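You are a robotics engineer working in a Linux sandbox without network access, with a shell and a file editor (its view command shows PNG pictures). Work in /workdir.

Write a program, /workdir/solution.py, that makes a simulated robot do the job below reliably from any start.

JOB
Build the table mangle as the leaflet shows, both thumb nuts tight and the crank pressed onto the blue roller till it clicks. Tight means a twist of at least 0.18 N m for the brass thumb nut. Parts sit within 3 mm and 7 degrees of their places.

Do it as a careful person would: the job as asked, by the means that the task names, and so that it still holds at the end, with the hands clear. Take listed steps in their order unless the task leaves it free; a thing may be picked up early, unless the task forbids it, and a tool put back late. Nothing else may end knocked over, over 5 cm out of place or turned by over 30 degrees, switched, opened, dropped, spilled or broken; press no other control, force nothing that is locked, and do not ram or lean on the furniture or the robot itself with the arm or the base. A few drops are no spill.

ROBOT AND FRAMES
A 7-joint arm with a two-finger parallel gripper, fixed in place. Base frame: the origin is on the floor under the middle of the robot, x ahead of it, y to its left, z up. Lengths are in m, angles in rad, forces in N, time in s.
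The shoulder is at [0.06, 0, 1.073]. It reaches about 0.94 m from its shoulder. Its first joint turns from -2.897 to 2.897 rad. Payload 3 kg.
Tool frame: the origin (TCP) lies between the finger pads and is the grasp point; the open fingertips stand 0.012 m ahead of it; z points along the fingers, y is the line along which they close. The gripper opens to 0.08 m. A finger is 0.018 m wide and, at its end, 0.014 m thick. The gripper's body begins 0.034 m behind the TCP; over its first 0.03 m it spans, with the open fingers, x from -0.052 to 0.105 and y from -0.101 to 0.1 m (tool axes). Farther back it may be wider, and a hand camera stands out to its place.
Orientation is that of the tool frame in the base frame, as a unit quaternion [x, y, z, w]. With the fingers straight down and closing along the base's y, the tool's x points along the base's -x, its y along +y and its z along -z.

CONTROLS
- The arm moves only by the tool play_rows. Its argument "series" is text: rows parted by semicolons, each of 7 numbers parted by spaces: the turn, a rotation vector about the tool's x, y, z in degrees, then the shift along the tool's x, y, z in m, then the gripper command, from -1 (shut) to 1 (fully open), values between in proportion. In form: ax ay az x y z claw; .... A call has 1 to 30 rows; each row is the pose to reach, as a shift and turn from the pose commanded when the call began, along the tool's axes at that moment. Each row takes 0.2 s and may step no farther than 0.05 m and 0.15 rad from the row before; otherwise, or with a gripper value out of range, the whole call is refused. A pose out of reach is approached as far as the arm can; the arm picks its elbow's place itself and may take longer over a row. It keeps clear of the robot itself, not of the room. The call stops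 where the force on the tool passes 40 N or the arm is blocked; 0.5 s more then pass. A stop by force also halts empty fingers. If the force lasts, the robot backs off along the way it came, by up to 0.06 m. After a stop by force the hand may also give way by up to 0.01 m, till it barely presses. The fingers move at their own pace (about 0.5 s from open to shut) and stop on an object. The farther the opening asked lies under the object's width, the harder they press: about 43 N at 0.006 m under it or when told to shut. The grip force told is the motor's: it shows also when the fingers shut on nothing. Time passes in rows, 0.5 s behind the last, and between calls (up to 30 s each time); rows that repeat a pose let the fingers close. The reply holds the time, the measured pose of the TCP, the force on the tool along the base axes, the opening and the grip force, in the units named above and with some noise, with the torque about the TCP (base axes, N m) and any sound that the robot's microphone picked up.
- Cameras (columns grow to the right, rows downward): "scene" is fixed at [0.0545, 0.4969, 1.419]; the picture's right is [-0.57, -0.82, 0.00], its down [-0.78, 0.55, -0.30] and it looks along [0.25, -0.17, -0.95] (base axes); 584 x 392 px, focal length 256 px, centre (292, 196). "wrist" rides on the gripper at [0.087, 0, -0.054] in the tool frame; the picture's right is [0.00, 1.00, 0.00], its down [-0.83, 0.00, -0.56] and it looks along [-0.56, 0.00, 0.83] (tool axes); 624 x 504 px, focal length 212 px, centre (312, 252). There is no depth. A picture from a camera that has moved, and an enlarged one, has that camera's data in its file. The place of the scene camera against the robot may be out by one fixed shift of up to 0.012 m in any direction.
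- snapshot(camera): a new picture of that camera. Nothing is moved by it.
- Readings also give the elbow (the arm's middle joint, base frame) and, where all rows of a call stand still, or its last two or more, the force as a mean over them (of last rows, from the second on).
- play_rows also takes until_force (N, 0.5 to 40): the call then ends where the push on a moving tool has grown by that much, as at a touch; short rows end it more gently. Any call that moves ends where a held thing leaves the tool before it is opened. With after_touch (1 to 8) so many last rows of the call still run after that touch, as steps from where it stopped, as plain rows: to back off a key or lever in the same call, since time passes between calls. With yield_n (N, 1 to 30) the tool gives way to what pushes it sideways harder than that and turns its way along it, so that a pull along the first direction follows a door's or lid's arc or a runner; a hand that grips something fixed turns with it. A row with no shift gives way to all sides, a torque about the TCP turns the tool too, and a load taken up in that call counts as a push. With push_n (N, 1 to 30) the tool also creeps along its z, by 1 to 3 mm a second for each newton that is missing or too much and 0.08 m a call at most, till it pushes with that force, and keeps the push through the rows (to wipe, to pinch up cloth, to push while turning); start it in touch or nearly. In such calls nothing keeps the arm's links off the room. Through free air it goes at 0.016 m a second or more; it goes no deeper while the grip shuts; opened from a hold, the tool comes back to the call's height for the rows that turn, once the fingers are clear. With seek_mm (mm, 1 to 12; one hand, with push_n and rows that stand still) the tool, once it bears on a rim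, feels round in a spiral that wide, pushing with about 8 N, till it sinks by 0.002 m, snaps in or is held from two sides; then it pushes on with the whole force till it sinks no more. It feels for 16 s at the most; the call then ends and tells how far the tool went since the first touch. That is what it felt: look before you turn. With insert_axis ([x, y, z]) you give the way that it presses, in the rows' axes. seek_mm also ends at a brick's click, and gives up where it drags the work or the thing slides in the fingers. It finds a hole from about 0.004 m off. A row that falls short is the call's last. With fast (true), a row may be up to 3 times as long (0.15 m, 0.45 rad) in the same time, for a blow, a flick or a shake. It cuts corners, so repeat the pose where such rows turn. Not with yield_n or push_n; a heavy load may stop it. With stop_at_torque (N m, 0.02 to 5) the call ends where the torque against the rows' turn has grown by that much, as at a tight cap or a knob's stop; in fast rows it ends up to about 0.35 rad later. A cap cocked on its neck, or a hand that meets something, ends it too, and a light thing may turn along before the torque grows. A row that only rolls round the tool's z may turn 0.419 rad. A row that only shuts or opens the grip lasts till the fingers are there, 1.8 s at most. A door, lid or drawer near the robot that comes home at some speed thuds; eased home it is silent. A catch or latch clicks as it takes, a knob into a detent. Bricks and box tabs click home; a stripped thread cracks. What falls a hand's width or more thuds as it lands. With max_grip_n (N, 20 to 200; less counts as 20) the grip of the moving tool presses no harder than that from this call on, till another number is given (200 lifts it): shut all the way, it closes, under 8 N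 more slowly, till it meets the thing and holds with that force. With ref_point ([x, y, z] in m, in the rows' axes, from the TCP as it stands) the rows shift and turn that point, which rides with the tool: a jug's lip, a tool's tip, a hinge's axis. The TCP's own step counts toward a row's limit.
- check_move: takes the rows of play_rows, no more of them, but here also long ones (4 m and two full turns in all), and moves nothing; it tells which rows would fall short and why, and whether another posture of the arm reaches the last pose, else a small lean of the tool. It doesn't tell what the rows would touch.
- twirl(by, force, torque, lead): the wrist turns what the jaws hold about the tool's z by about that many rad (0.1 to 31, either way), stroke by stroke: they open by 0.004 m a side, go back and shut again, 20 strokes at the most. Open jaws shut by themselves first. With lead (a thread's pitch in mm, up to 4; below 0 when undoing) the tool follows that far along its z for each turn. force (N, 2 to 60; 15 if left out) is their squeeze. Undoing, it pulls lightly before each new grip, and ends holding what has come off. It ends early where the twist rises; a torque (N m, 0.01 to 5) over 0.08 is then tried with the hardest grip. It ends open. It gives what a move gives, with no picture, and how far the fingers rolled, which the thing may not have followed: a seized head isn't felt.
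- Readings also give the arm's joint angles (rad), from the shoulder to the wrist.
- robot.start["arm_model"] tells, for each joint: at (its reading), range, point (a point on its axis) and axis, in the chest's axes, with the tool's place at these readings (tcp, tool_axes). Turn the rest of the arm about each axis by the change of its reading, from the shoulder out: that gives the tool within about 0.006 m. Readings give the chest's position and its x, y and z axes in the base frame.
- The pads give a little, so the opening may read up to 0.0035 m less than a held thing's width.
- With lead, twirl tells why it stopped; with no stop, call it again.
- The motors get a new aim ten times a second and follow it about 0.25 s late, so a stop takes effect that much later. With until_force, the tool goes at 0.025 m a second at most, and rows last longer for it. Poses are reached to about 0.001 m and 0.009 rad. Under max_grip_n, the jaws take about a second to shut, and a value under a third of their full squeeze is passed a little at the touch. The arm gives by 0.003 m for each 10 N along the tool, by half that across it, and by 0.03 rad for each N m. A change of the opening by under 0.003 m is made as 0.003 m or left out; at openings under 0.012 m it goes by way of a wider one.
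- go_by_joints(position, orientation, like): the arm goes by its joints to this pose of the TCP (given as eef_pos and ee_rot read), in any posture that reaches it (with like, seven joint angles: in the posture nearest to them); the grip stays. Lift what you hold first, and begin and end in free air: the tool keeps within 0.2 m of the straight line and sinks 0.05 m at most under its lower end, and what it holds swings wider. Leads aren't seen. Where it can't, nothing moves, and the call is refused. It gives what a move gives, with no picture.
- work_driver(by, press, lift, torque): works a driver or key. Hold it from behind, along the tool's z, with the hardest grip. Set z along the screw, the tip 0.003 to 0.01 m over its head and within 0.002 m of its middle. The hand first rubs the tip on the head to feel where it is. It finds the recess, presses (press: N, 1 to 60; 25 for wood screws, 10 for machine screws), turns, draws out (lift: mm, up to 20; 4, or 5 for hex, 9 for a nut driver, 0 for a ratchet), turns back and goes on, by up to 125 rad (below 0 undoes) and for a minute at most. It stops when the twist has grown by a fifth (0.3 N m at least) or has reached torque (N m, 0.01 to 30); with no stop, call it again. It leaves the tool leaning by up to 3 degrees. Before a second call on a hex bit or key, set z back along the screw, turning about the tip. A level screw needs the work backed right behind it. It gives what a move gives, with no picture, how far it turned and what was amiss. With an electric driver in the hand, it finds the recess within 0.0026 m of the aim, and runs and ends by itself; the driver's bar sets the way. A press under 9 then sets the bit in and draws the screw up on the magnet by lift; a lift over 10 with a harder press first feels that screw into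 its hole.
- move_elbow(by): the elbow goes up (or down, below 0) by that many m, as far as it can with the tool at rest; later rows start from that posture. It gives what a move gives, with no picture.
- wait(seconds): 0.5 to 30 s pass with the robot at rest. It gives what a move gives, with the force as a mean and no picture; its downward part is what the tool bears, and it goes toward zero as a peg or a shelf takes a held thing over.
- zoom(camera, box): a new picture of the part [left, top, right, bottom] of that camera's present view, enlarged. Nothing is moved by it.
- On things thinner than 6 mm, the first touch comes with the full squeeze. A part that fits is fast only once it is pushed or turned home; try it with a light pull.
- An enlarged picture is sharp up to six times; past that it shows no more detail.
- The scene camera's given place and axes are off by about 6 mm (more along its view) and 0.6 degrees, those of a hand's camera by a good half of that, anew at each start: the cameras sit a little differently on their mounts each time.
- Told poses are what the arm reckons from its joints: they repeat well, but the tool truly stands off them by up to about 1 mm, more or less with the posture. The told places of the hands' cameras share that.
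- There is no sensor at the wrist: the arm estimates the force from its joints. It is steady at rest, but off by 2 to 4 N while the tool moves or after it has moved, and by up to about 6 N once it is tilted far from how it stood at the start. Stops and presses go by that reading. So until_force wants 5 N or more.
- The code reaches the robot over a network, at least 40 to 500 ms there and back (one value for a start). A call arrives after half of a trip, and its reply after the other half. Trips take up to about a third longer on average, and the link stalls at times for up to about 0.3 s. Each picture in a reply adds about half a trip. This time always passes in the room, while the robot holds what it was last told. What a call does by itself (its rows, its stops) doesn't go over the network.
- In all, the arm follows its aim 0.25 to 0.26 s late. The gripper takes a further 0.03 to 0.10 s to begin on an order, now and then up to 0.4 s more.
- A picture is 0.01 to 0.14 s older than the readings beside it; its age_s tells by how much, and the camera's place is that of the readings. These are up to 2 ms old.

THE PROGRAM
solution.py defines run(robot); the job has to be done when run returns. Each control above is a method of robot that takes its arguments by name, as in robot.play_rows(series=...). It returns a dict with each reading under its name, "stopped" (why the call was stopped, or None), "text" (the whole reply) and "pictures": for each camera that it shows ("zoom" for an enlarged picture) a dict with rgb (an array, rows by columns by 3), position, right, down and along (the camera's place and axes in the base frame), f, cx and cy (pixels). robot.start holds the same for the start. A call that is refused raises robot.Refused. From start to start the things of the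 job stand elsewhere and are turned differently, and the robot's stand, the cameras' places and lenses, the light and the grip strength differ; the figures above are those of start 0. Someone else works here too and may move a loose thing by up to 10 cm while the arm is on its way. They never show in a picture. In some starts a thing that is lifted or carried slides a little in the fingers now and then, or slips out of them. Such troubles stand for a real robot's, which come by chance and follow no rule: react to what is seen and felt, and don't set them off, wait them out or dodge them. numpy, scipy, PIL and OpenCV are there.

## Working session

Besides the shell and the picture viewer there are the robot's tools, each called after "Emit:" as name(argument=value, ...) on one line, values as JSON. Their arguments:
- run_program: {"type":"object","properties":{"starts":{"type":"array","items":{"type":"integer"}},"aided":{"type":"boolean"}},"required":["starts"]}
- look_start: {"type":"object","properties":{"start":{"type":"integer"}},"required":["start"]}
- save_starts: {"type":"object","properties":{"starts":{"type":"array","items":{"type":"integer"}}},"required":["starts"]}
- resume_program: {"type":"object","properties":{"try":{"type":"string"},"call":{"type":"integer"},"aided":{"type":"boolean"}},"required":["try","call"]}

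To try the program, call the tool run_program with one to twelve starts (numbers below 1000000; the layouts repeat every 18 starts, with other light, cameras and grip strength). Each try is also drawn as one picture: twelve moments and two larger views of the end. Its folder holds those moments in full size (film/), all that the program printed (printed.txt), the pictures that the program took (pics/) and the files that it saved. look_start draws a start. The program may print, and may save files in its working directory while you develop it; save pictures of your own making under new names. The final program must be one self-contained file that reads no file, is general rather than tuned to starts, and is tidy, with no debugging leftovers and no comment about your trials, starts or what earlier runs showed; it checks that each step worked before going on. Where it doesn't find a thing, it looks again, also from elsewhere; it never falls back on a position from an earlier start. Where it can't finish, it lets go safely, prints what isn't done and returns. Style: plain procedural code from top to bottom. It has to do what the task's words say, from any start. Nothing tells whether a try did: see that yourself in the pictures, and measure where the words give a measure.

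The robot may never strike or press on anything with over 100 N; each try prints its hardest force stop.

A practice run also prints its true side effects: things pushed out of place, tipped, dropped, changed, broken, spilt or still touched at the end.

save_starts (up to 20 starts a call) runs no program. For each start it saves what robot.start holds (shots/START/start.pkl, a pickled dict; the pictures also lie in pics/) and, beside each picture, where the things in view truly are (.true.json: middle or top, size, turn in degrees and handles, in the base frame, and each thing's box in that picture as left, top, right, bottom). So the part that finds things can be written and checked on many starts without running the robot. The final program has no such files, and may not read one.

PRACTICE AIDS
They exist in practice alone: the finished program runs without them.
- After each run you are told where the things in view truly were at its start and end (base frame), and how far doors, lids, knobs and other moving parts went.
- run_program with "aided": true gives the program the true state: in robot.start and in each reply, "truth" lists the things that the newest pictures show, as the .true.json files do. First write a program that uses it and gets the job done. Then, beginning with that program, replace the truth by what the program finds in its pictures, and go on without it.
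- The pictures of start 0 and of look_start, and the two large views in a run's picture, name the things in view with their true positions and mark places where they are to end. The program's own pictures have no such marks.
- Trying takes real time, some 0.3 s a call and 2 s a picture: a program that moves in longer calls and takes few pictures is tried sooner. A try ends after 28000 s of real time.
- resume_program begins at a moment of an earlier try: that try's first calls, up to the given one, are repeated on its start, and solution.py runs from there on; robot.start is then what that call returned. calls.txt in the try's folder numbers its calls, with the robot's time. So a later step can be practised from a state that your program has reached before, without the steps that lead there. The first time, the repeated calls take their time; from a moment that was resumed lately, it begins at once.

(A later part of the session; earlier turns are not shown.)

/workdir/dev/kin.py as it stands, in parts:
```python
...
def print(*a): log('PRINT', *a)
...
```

```bash
cd /workdir && cmp solution.py final_v1.py && ls runs/059_start166 runs/059_start166/film && cat dev/off.py | head -40; ls runs/059_start166/pics | tail -5; tail -3 runs/059_start166/calls.txt
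```

```text
runs/059_start166:
calls.txt
film
film.png
pics
printed.txt
solution.py

runs/059_start166/film:
00_0s.png
01_88s.png
02_136s.png
03_212s.png
04_314s.png
05_437s.png
06_542s.png
07_750s.png
08_1024s.png
09_1458s.png
10_1643s.png
11_1895s.png
import sys,json,glob,os,time,pickle
for f in sorted(glob.glob('/workdir/src/[0-8]*.py')): exec(compile(open(f).read(),f,'exec'))
np.set_printoptions(precision=2,suppress=True,linewidth=190)
_s=pickle.load(open('/workdir/shots/0/start.pkl','rb'))
state.arm={k:np.array(v) for k,v in _s['arm_model'].items()}; state.arm['chest']=np.array(_s['chest position']); state.shoulder=state.arm['chest']+state.arm['point'][0]
state.mount=np.eye(4); state.focal=212; state.leaflet=[]
def load(n,width=None):
    d=json.load(open(n+'.json')); d['rgb']=cv2.imread(n+'.png')[:,:,::-1].copy()
    state.width=width if width is not None else d.get('width',80); v=as_view(d); v.meta=d; v.name='/'.join(n.split('/')[-2:]); return v
def true_frame(d):
    f=[t for t in json.load(open(d+'/truth.json')) if 'frame' in t['name']][0]
    return pose([*f['centre'][:2],.729])@turn(Z,f['yaw'])@shift(0,9,0)
def use(d):
    state.mount,state.frame=np.load(f'/workdir/dev/cal/{os.path.basename(d)}.npy')
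def overlay(v,items,screens=()):
    im=v.rgb[:,:,::-1].copy()
    for shape,T in items:
        Q,px,n=edge_points(shape,T,v,[*v.screens,*screens])
        for p in px: cv2.circle(im,tuple(int(round(x*8)) for x in p-.5),7,(0,255,0),-1,cv2.LINE_AA,3)
    cv2.putText(im,getattr(v,'name',''),(4,16),0,.55,(0,255,255),1); return im
def sheet(ims,cols,sc=1,out='/workdir/dev/t.png'):
    ims=[cv2.resize(i,None,fx=sc,fy=sc,interpolation=cv2.INTER_AREA) for i in ims]
    h=max(i.shape[0] for i in ims); w=max(i.shape[1] for i in ims)
    ims=[np.pad(i,((0,h-i.shape[0]),(0,w-i.shape[1]),(0,0))) for i in ims]
    while len(ims)%cols: ims.append(ims[0]*0)
    cv2.imwrite(out,np.vstack([np.hstack(ims[i:i+cols]) for i in range(0,len(ims),cols)]))
def g6(A,B): d=gap(A,B); return np.r_[d[:3]/MM,np.degrees(d[3:])]
NAME={'mangle gutter':'gutter','drive roller':'blue roller','coil spring':'spring','mangle top bar':'top bar','brass thumb nut':'thumb nut','black roller crank':'crank'}
def truths(d):
    out=[]
    for t in json.load(open(d+'/truth.json')):
        n=NAME.get(t['name'],t['name'])
        if n in SHAPES: out.append((n,np.array(t['centre']),t))
    return out
def mosaic(d,i):
    a,b=load(f'{d}/survey{i}0'),load(f'{d}/survey{i}1'); f=a.f*.75
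    def span(v): return (np.array([[0,0],[624,504]])-v.centre)/v.f
    lo=np.minimum(span(a)[0],span(b)[0]); hi=np.maximum(span(a)[1],span(b)[1]); lo[0]=max(span(a)[0,0],span(b)[0,0]); hi[0]=min(span(a)[1,0],span(b)[1,0])
    size=((hi-lo)*f).astype(int); g=np.stack(np.meshgrid(np.arange(size[0]),np.arange(size[1])),-1)+.5; flat=g/f+lo
    im=sample(a.rgb,flat*a.f+a.centre); pb=flat*b.f+b.centre; m=inside(b,pb,0)&~inside(a,flat*a.f+a.centre,0); im[m]=sample(b.rgb,pb)[m]
875_zoom.png
878_zoom.json
878_zoom.png
880_zoom.json
880_zoom.png
826 1892.4 s play_rows
827 1892.5 s zoom
828 1895.0 s play_rows
```

View /workdir/runs/059_start166/film.png

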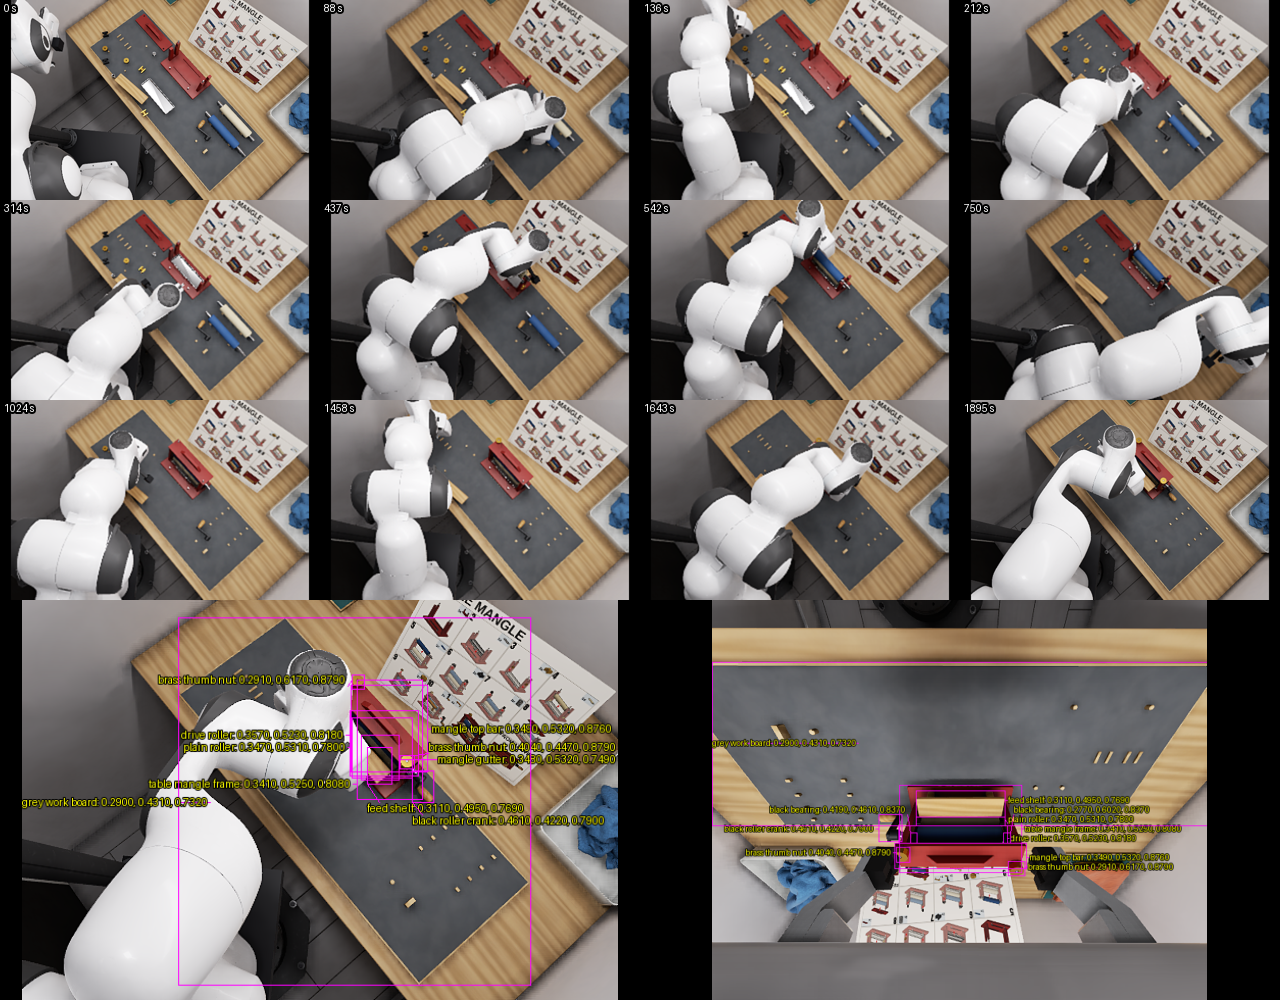

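```bash
cd /workdir; cmp solution.py final_v1.py && echo same; ls runs | tail -15; ls runs/059_start167 runs/059_start167/film
```

```text
same
058_start161
058_start164
058_start165
059_start166
059_start167
059_start168
059_start169
059_start170
059_start171
059_start172
059_start173
059_start174
059_start175
059_start176
059_start177
runs/059_start167:
calls.txt
film
film.png
pics
printed.txt
solution.py

runs/059_start167/film:
00_0s.png
01_78s.png
02_145s.png
03_217s.png
04_271s.png
05_393s.png
06_498s.png
07_688s.png
08_854s.png
09_1274s.png
10_1512s.png
11_1772s.png
```

```bash
cd /workdir; python - <<'E'
from PIL import Image
im=Image.open('runs/059_start167/film.png'); print(im.size)
im=Image.open('runs/059_start167/film/11_1772s.png'); print(im.size)
E
cat dev/tile.py; for s in 166 167 168 169 170 171 172 173 174 175 176 177; do echo == $s; cat runs/059_start$s/printed.txt | tail -12; done
```

```text
(1280, 1000)
(640, 400)
import sys,cv2,numpy as np
# usage: tile.py out cols scale flip files...
out,cols,sc,flip=sys.argv[1],int(sys.argv[2]),float(sys.argv[3]),int(sys.argv[4])
ims=[]
for f in sys.argv[5:]:
    i=cv2.imread(f)
    if flip: i=i[::-1,::-1].copy()
    i=cv2.resize(i,None,fx=sc,fy=sc,interpolation=cv2.INTER_AREA if sc<1 else cv2.INTER_CUBIC)
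    cv2.putText(i,f.split('/')[-1][:-4],(4,16),0,0.5,(0,255,255),1)
    ims.append(i)
h=max(i.shape[0] for i in ims);w=max(i.shape[1] for i in ims)
rows=(len(ims)+cols-1)//cols
M=np.zeros((rows*h,cols*w,3),np.uint8)
for k,i in enumerate(ims): M[k//cols*h:k//cols*h+i.shape[0],k%cols*w:k%cols*w+i.shape[1]]=i
cv2.imwrite(out,M)
== 166
Trying again: the spring has slipped out of the fingers.
Trying again: the fingers met something on their way in.
Trying again: the jaws did not close on the part as they should.
Trying again: the spring is no longer where it was.
The mangle is built.
== 167
Trying again: the gutter has slipped out of the fingers.
Trying again: the brass bearing is no longer where it was.
Trying again: the top bar did not go in.
Trying again: the crank has slipped out of the fingers.
Trying again: the feed shelf has slipped out of the fingers.
The mangle is built.
== 168
The mangle is built.
== 169
The mangle is built.
== 170
The mangle is built.
== 171
The mangle is built.
== 172
The mangle is built.
== 173
Trying again: the black bearing is no longer where it was.
The mangle is built.
== 174
Trying again: the brass bearing is no longer where it was.
The mangle is built.
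== 175
Trying again: the brass bearing is no longer where it was.
The mangle is built.
== 176
The mangle is built.
== 177
Trying again: the gutter is no longer where it was.
The mangle is built.
```

View /workdir/runs/059_start167/film.png

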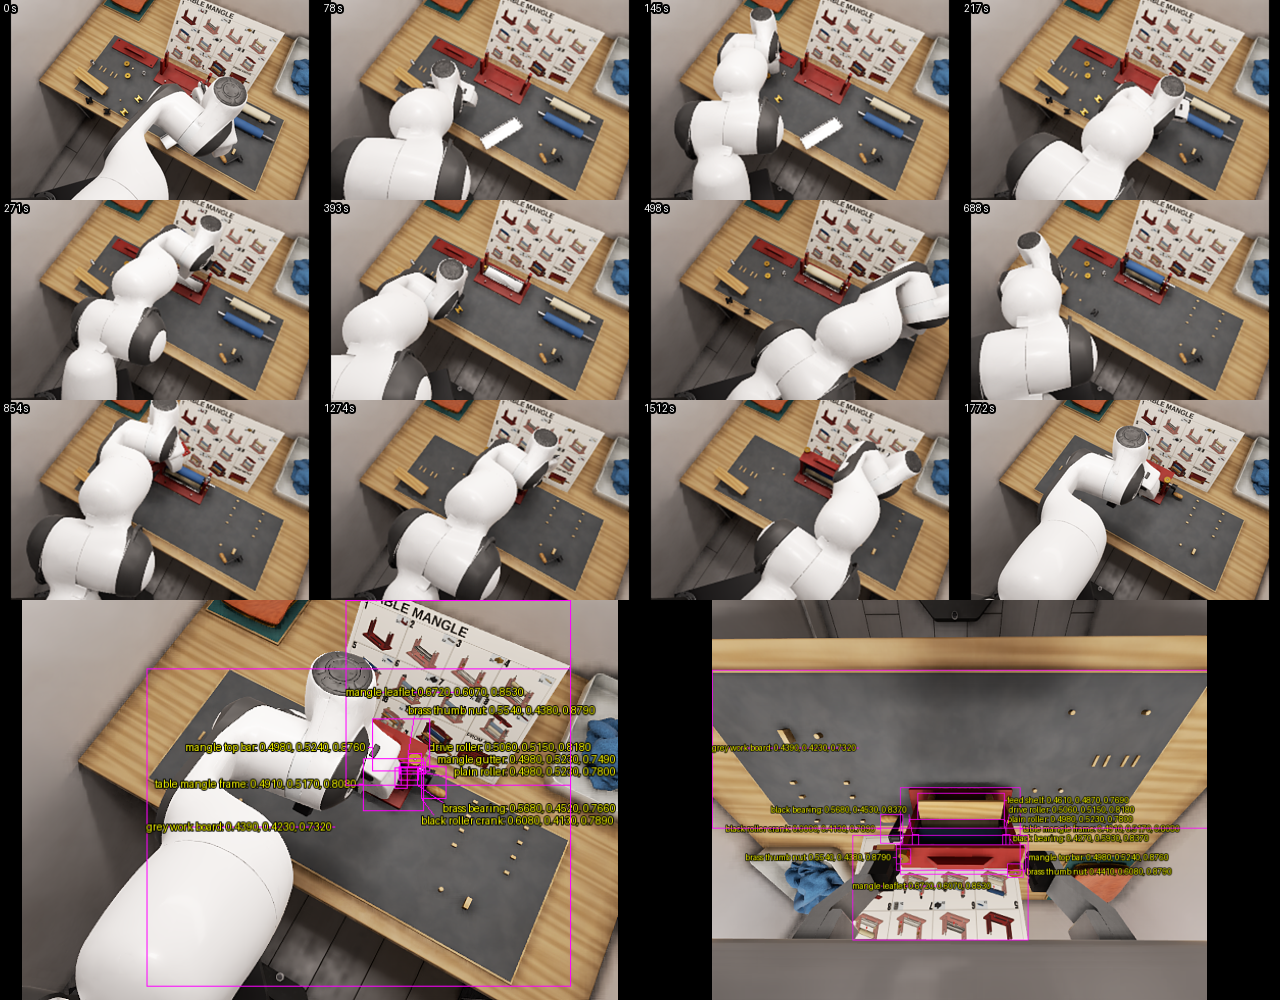

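```bash
cd /workdir; for s in 166 167 168; do ls runs/059_start$s/pics | wc -l; ls runs/059_start$s/pics | tail -8; tail -5 runs/059_start$s/calls.txt | cut -c1-200; done; sed -n '/^def run(/,$p' solution.py
```

```text
512
873_zoom.json
873_zoom.png
875_zoom.json
875_zoom.png
878_zoom.json
878_zoom.png
880_zoom.json
880_zoom.png
824 1890.8 s play_rows
825 1891.0 s zoom
826 1892.4 s play_rows
827 1892.5 s zoom
828 1895.0 s play_rows
514
855_zoom.json
855_zoom.png
857_zoom.json
857_zoom.png
859_zoom.json
859_zoom.png
861_zoom.json
861_zoom.png
807 1767.1 s play_rows
808 1767.2 s zoom
809 1769.1 s play_rows
810 1769.2 s zoom
811 1772.0 s play_rows
418
680_zoom.json
680_zoom.png
682_zoom.json
682_zoom.png
684_zoom.json
684_zoom.png
686_zoom.json
686_zoom.png
630 1415.4 s play_rows
631 1415.6 s zoom
632 1417.7 s play_rows
633 1417.9 s zoom
634 1420.8 s play_rows
def run(robot):
    begin(robot)
    try:
        find_frame()
        for number in range(len(state.built), len(STEPS)):
            carry_out(number)
        inspect()
    except Exception as trouble:
        state.faults.append(str(trouble) if isinstance(trouble, Trouble) else repr(trouble))
    if state.leaflet:
        clear_hand()
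    if len(state.built) < len(STEPS):
        state.faults.append("still to be fitted: " + ", ".join(step.name for step in STEPS[len(state.built):]))
    print("Not done: %s." % "; ".join(state.faults) if state.faults else "The mangle is built.")
```

```bash
cd /workdir; mkdir -p dev/ends; for s in 166 167 168 169 170 171 172 173 174 175 176 177; do i=0; for f in $(ls runs/059_start$s/pics/*.png | tail -6); do cp $f dev/ends/${s}_$i.png; i=$((i+1)); done; done; python dev/tile.py dev/t.png 3 0.8 0 dev/ends/168_*.png; sed -n '/^def inspect(/,/^def run(/p' solution.py
```

```text
def inspect():
    """A last look at all that is built, but for the springs, which are shut in under the top bar."""
    for _ in range(3):
        with suppress(Trouble):
            draw_back()
            centre_roller(BLUE_ROLLER)
            break
    draw_back()
    for part, step in zip(state.built, STEPS):
        if step.name != "spring" and not sits_well(measure(part, step), 3):
            state.faults.append("the %s may not sit in its place" % step.name)


def clear_hand():
    """Sets down what is still held, if need be right where the hand is, and takes the hand well away."""
    for attempt in range(4):
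        try:
            draw_back()
            if state.held and attempt < 3:
                put_down()
            elif state.held:
                set_down_at(at_height(state.aim, state.board[2, 3]))
            state.opening = FULL_OPENING
            return travel(state.board @ shift(0, -170, 280) @ pointing_down(-90))
        except (Trouble, state.robot.Refused) as trouble:
            print("Trying again: %s." % trouble)
    state.faults.append("the hand could not be taken away")


def begin(robot):
    arm = {key: np.array(value) for key, value in robot.start["arm_model"].items()}
    arm["chest"] = np.array(robot.start["chest position"])
    vars(state).update(robot=robot, arm=arm, shoulder=arm["chest"] + arm["point"][0], mount=np.eye(4),
                       focal=robot.start["pictures"]["wrist"]["f"], opening=FULL_OPENING, heard="", way_back=None,
                       built=[], loose=[], leaflet=[], held=None, faults=[], surveys=0, unfound=None, slipped=None,
                       failed=[])
    note(robot.start)
    state.aim = state.tool


def run(robot):
```

View /workdir/dev/t.png

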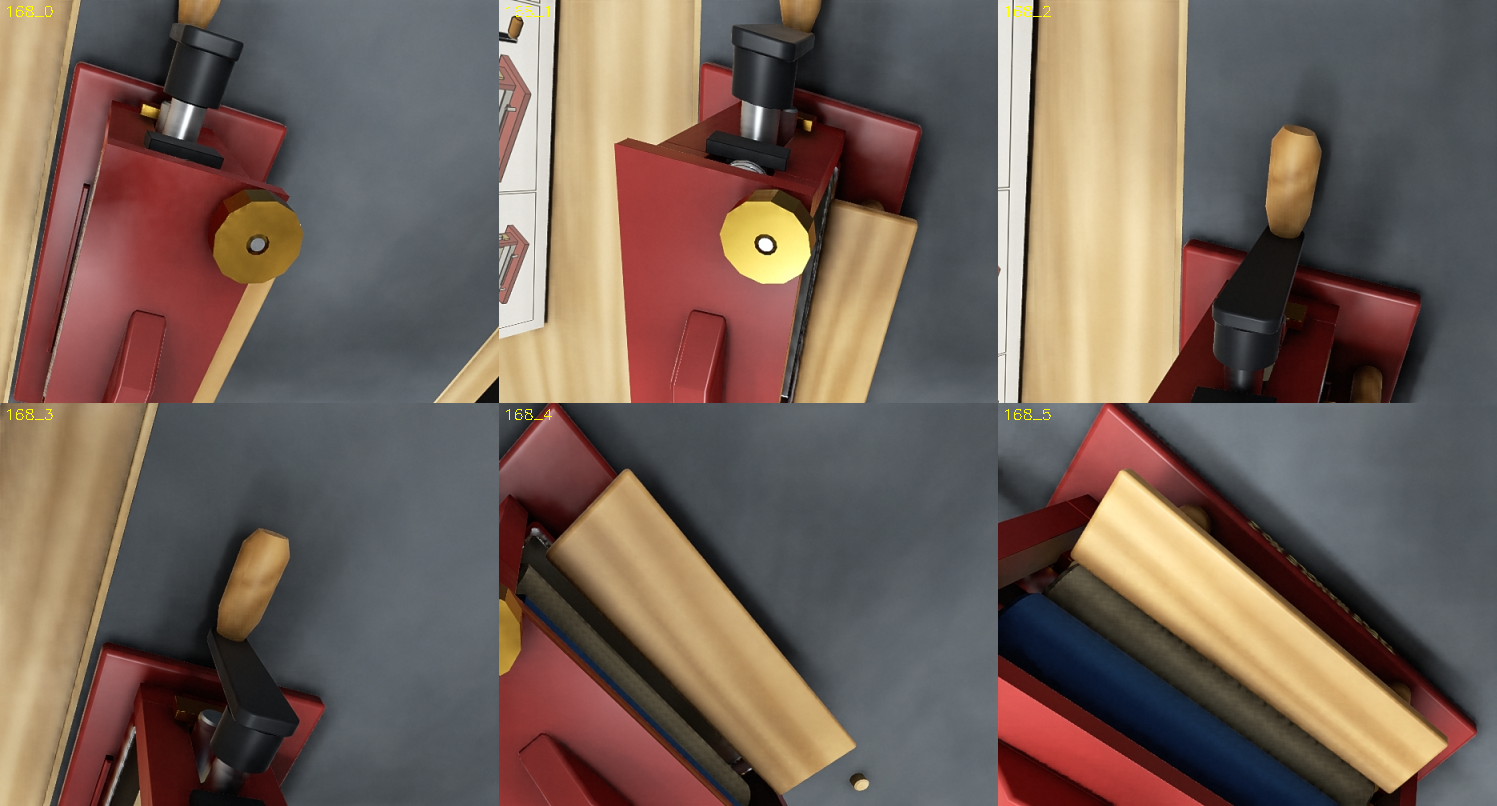

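```bash
cd /workdir; python dev/tile.py dev/t.png 4 0.62 0 dev/ends/*_1.png; python dev/tile.py dev/t2.png 4 0.62 0 dev/ends/*_5.png
```

```text
(no output)
```

View /workdir/dev/t.png

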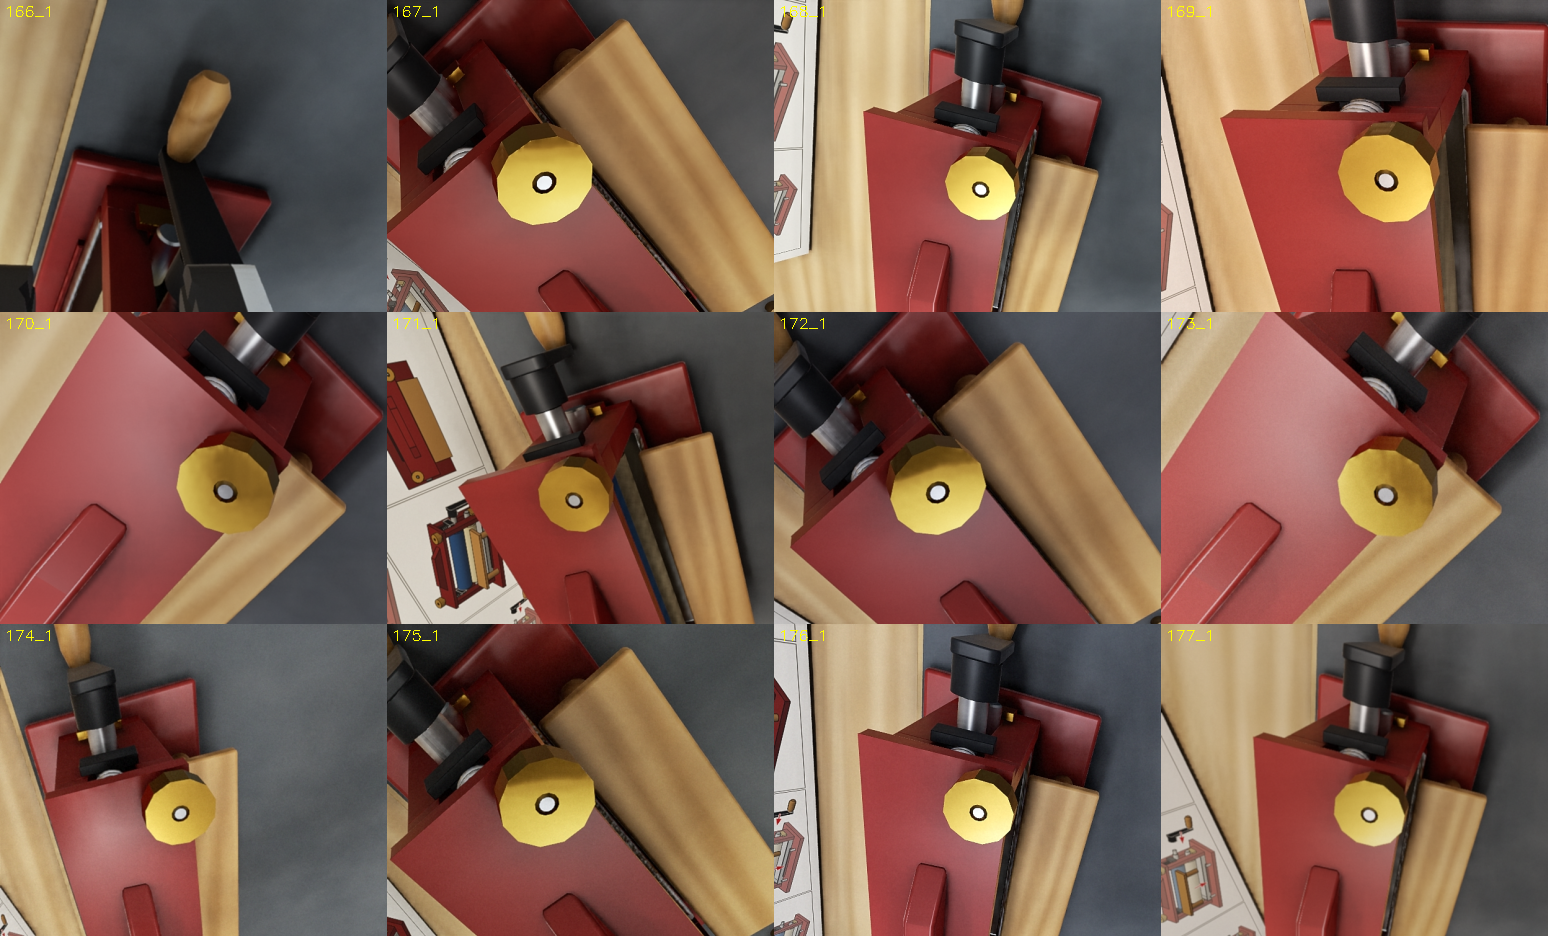

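View /workdir/dev/t2.png

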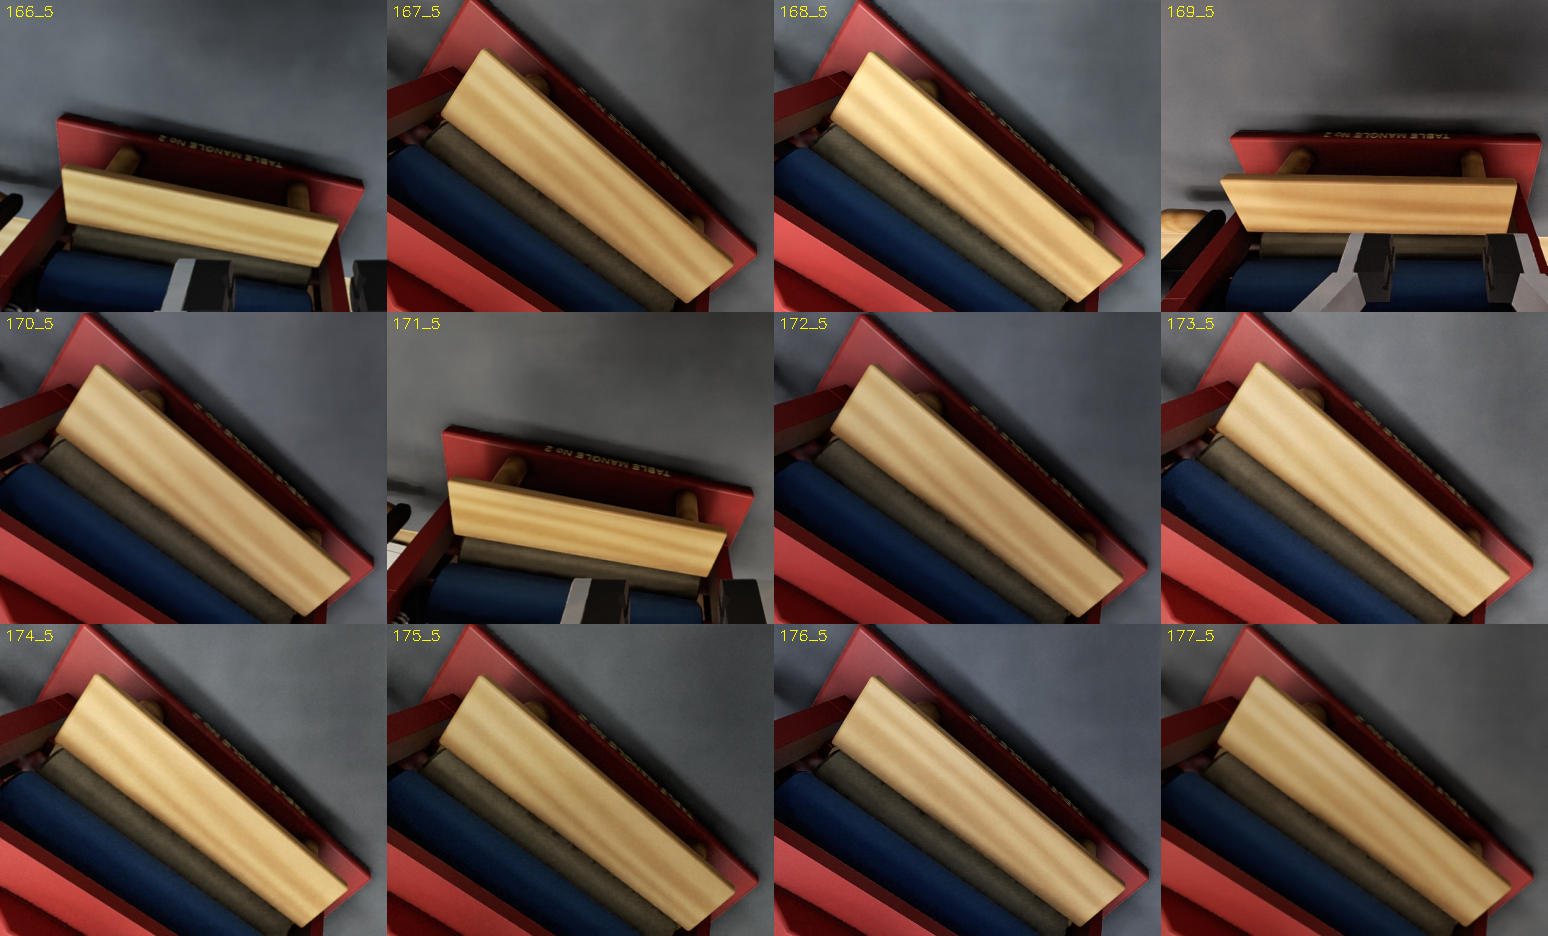

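```bash
cd /workdir; ls runs | cut -c1-3 | uniq -c | tail -14; grep -n -i "spring" runs/055_start*/printed.txt 2>/dev/null | grep -i -E "true|truth" | tail -40; ls dev/*.py | head -100
```

```text
     12 041
     12 042
      1 048
     12 049
      1 050
     12 051
      1 052
     12 053
      1 054
      1 055
      1 056
      6 057
      4 058
     12 059
dev/a1.py
dev/a2.py
dev/bar1.py
dev/cal2.py
dev/cal3.py
dev/col1.py
dev/devlib.py
dev/ed.py
dev/fh1.py
dev/gu1.py
dev/gu2.py
dev/gu3.py
dev/ih.py
dev/k1.py
dev/k2.py
dev/k3.py
dev/k4.py
dev/k5.py
dev/kin.py
dev/lay.py
dev/lib0.py
dev/light.py
dev/lint.py
dev/m_fing.py
dev/m_frame.py
dev/m_parts.py
dev/meas.py
dev/mont.py
dev/nu1.py
dev/nu2.py
dev/o1.py
dev/o2.py
dev/o3.py
dev/o_c11.py
dev/o_cal.py
dev/o_close.py
dev/o_dbg.py
dev/o_gut.py
dev/o_gut2.py
dev/o_gut3.py
dev/o_gut4.py
dev/o_gut5.py
dev/o_head.py
dev/o_leaf.py
dev/o_leaf2.py
dev/o_m.py
dev/o_mask.py
dev/o_pd.py
dev/o_peg.py
dev/o_spots.py
dev/o_sur.py
dev/o_wall.py
dev/o_way.py
dev/off.py
dev/rect.py
dev/reg.py
dev/reg2.py
dev/sh.py
dev/sh1.py
dev/sh2.py
dev/sh3.py
dev/sh4.py
dev/side2.py
dev/sp1.py
dev/sp2.py
dev/sp3.py
dev/sp4.py
dev/sp5.py
dev/sp_data.py
dev/t_aided.py
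dev/t_collect.py
dev/t_probe.py
dev/t_shake.py
dev/t_shelf.py
dev/t_x.py
dev/tile.py
dev/x_side.py
```

```bash
cd /workdir; grep -n "^def " solution.py | wc -l; grep -n -i "spring" solution.py
```

```text
204
320:    "spring": make_shape([lathe(2, (0, 0), [(0, 7.6), (1.2, 8.5), (22.8, 8.5), (24, 7.6)], 24)], 1.2,
790:SMALL = "brass bearing", "black bearing", "thumb nut", "spring"
829:    if name == "spring":
843:    if name in ("thumb nut", "spring"):
844:        return [inv(up) for up in ups if name != "spring" or up[2, 2] > -0.1]
861:    return {"gutter": grey, "spring": grey & (light > 0.3), "top bar": red, "blue roller": warm < -0.13,
925:    """The view with nothing left in it but the patches that are finely striped all over, as a spring is."""
937:    """How well a spring's outline and the striped patch round it cover one another, but for the pixels taken."""
944:def refine_spring(guesses, views, screens):
945:    """A spring's coils offer edges everywhere, so it is fitted to its striped patch."""
966:    if name == "spring":
967:        return refine_spring(guesses, views, screens)
991:    shape, view = (COIL_OUTLINE, coils_in(view)) if name == "spring" else (SHAPES[name], view)
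1404:    return min(lean, 180 - lean) if name in ("spring", "crank") else lean
1409:    return lean < 10 or abs(lean - {"spring": 90, "feed shelf": SHELF_ON_SIDE}.get(part.name, 0)) < 2
1413:    """A spring is the same from both ends."""
1414:    return T @ shift(z=24) @ turn(X, 180) if name == "spring" and T[2, 2] < 0 else T
1455:        if name not in (*LARGE, "spring"):
1475:        lead = ODD_LEAD * (2 if name == "spring" else 1) if odd and best and lies_flat(best) else 0
1622:    if name == "spring":
1676:        if part.name == "spring":
1796:    belief = trust((1.5, 1.5, 0.1 if part.name == "spring" else 0.7), (0.5, 0.5, 2))
2183:    *[step_for("spring", shift(s * UPRIGHT_X, 0, 110), ANY_WAY, 25) for s in ENDS],
2216:        elif part.name == "spring":
2225:        if share > (0.45 if part.name in ("spring", "crank") else 0.56):
2266:    """Looks straight down on a step's spring. Gives by how many millimetres, along the rollers, it stands off its
2275:                                 (1.5, 1, 0.7, 0.5), [(FRAME, frame), (SHAPES["spring"], frame @ step.place)])
2281:def centre_spring(number):
2282:    """A spring has play on its peg, and so has its bearing in the frame. Where the two add up,
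2283:    the spring is set back on the peg."""
2284:    spring = state.built[number]
2289:        x = apply(inv(state.frame), centre_of(spring))[0] / MM
2291:        tool = grip_in_frame(spring, tools, 17.2, 26)
2294:        spring.T = across @ spring.T
2314:    if step.name == "spring":
2315:        centre_spring(number)
2375:    """A last look at all that is built, but for the springs, which are shut in under the top bar."""
2383:        if step.name != "spring" and not sits_well(measure(part, step), 3):
```

```bash
cd /workdir; tail -30 runs/053_start150/printed.txt | cut -c1-220; echo; grep -h -i "spring" runs/053_start*/printed.txt | grep -i -E "end|final" | head -40; sed -n 2255,2330p solution.py
```

```text
Trying again: the black bearing has slipped out of the fingers.
Trying again: the crank has slipped out of the fingers.
Trying again: the crank has slipped out of the fingers.
Not done: the feed shelf may not sit in its place.

    places = [(-31, 0, 0), (31, 180, 0), (-39, 0, -8), (39, 180, -8)]
    if by_hub:
        places = [(127.5 - mm, yaw, tilt) for yaw, tilt in ((180, 22), (180, 28), (0, -28), (0, -34))]
    tools = [state.frame @ shift(x, 0, z + 3 * by_hub) @ pointing_down(yaw, tilt) for x, yaw, tilt in places]
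    grip_in_frame(part, tools, width, width + 12)
    ease_to(pose(state.frame[:3, 0] * mm * MM) @ state.tool)
    set_opening(width + 12)
    draw_back()


def off_its_peg(step):
    """Looks straight down on a step's spring. Gives by how many millimetres, along the rollers, it stands off its
    bearing's peg and off its place in the frame; noughts where the picture does not tell."""
    top = state.frame @ step.place @ shift(z=24)
    tools = [top @ shift(z=115) @ pointing_down(yaw) @ pose(-CAMERA[:3, 3]) for yaw in range(0, 360, 30)]
    travel(min(tools, key=lambda tool: distance(tool, state.aim)[1] + 1000 * (not in_reach(tool))))
    view = photo(apply(top, box((-12, 12), (-16, 16), (-24, 0)) * MM), 3)
    frame = frame_in([view], (3, 2, 1.5, 1, 0.7))[0]
    rocked = [frame @ step.place @ shift(z=-13) @ turn(X, degrees) @ shift(z=-1) for degrees in (-5, 0, 5)]
    bearing, share, _ = best_fit(SHAPES["black bearing"], rocked, [view], trust((1, 1, 0.05), (0.05, 0.05, 3)),
                                 (1.5, 1, 0.7, 0.5), [(FRAME, frame), (SHAPES["spring"], frame @ step.place)])
    guesses = [bearing @ shift(*offset) for offset in box((-1, 0, 1), (-1, 0, 1), (14,))]
    coil, coil_share, _ = best_fit(TOP_COIL, guesses, [view], trust((2, 2, 0.05), 0.05), (1, 0.7, 0.5, 0.4))
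    return [(inv(T) @ coil)[0, 3] / MM * (min(share, coil_share) > 0.5) for T in (bearing, frame @ step.place)]


def centre_spring(number):
    """A spring has play on its peg, and so has its bearing in the frame. Where the two add up,
    the spring is set back on the peg."""
    spring = state.built[number]
    for _ in range(2):
        off, in_all = off_its_peg(STEPS[number])
        if not 0.4 < abs(off) < 2.5 or in_all * np.sign(off) < 1.2:
            return
        x = apply(inv(state.frame), centre_of(spring))[0] / MM
        tools = [state.frame @ shift(x, 0, 130) @ pointing_down(yaw) for yaw in (90, -90)]
        tool = grip_in_frame(spring, tools, 17.2, 26)
        across = pose(-state.frame[:3, 0] * (off + 0.3 * np.sign(off)) * MM)
        ease_to(raised(across @ tool, 1))
        spring.T = across @ spring.T
        set_opening(26)
        draw_back()


def centre_roller(number):
    """A roller has play along its axis and can creep; this keeps it in the middle."""
    part, step = state.built[number], STEPS[number]
    for _ in range(3):
        found = measure(part, step)
        if found is None or abs(found[0][0]) < 1.3:
            return
        slide_roller(part, -found[0][0])


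def confirm(number):
    """Checks that a step's part sits in its place. One that does not, or turns up elsewhere, counts as loose again."""
    part, step = state.built[number], STEPS[number]
    if step.name.endswith("roller"):
        centre_roller(number)
    if step.name == "spring":
        centre_spring(number)
    found = measure(part, step)
    if sits_well(found, 2.8) or step.fasten is not lower_in:
        return
    lacking = missing().count(step.name)
    state.built.remove(part)
    if found:
        state.loose.append(part)
    else:
        survey()
        if missing().count(step.name) > lacking:
            return state.built.append(part)
    raise Trouble("the %s does not sit as it should" % step.name)


def sits_well(found, mm):
```

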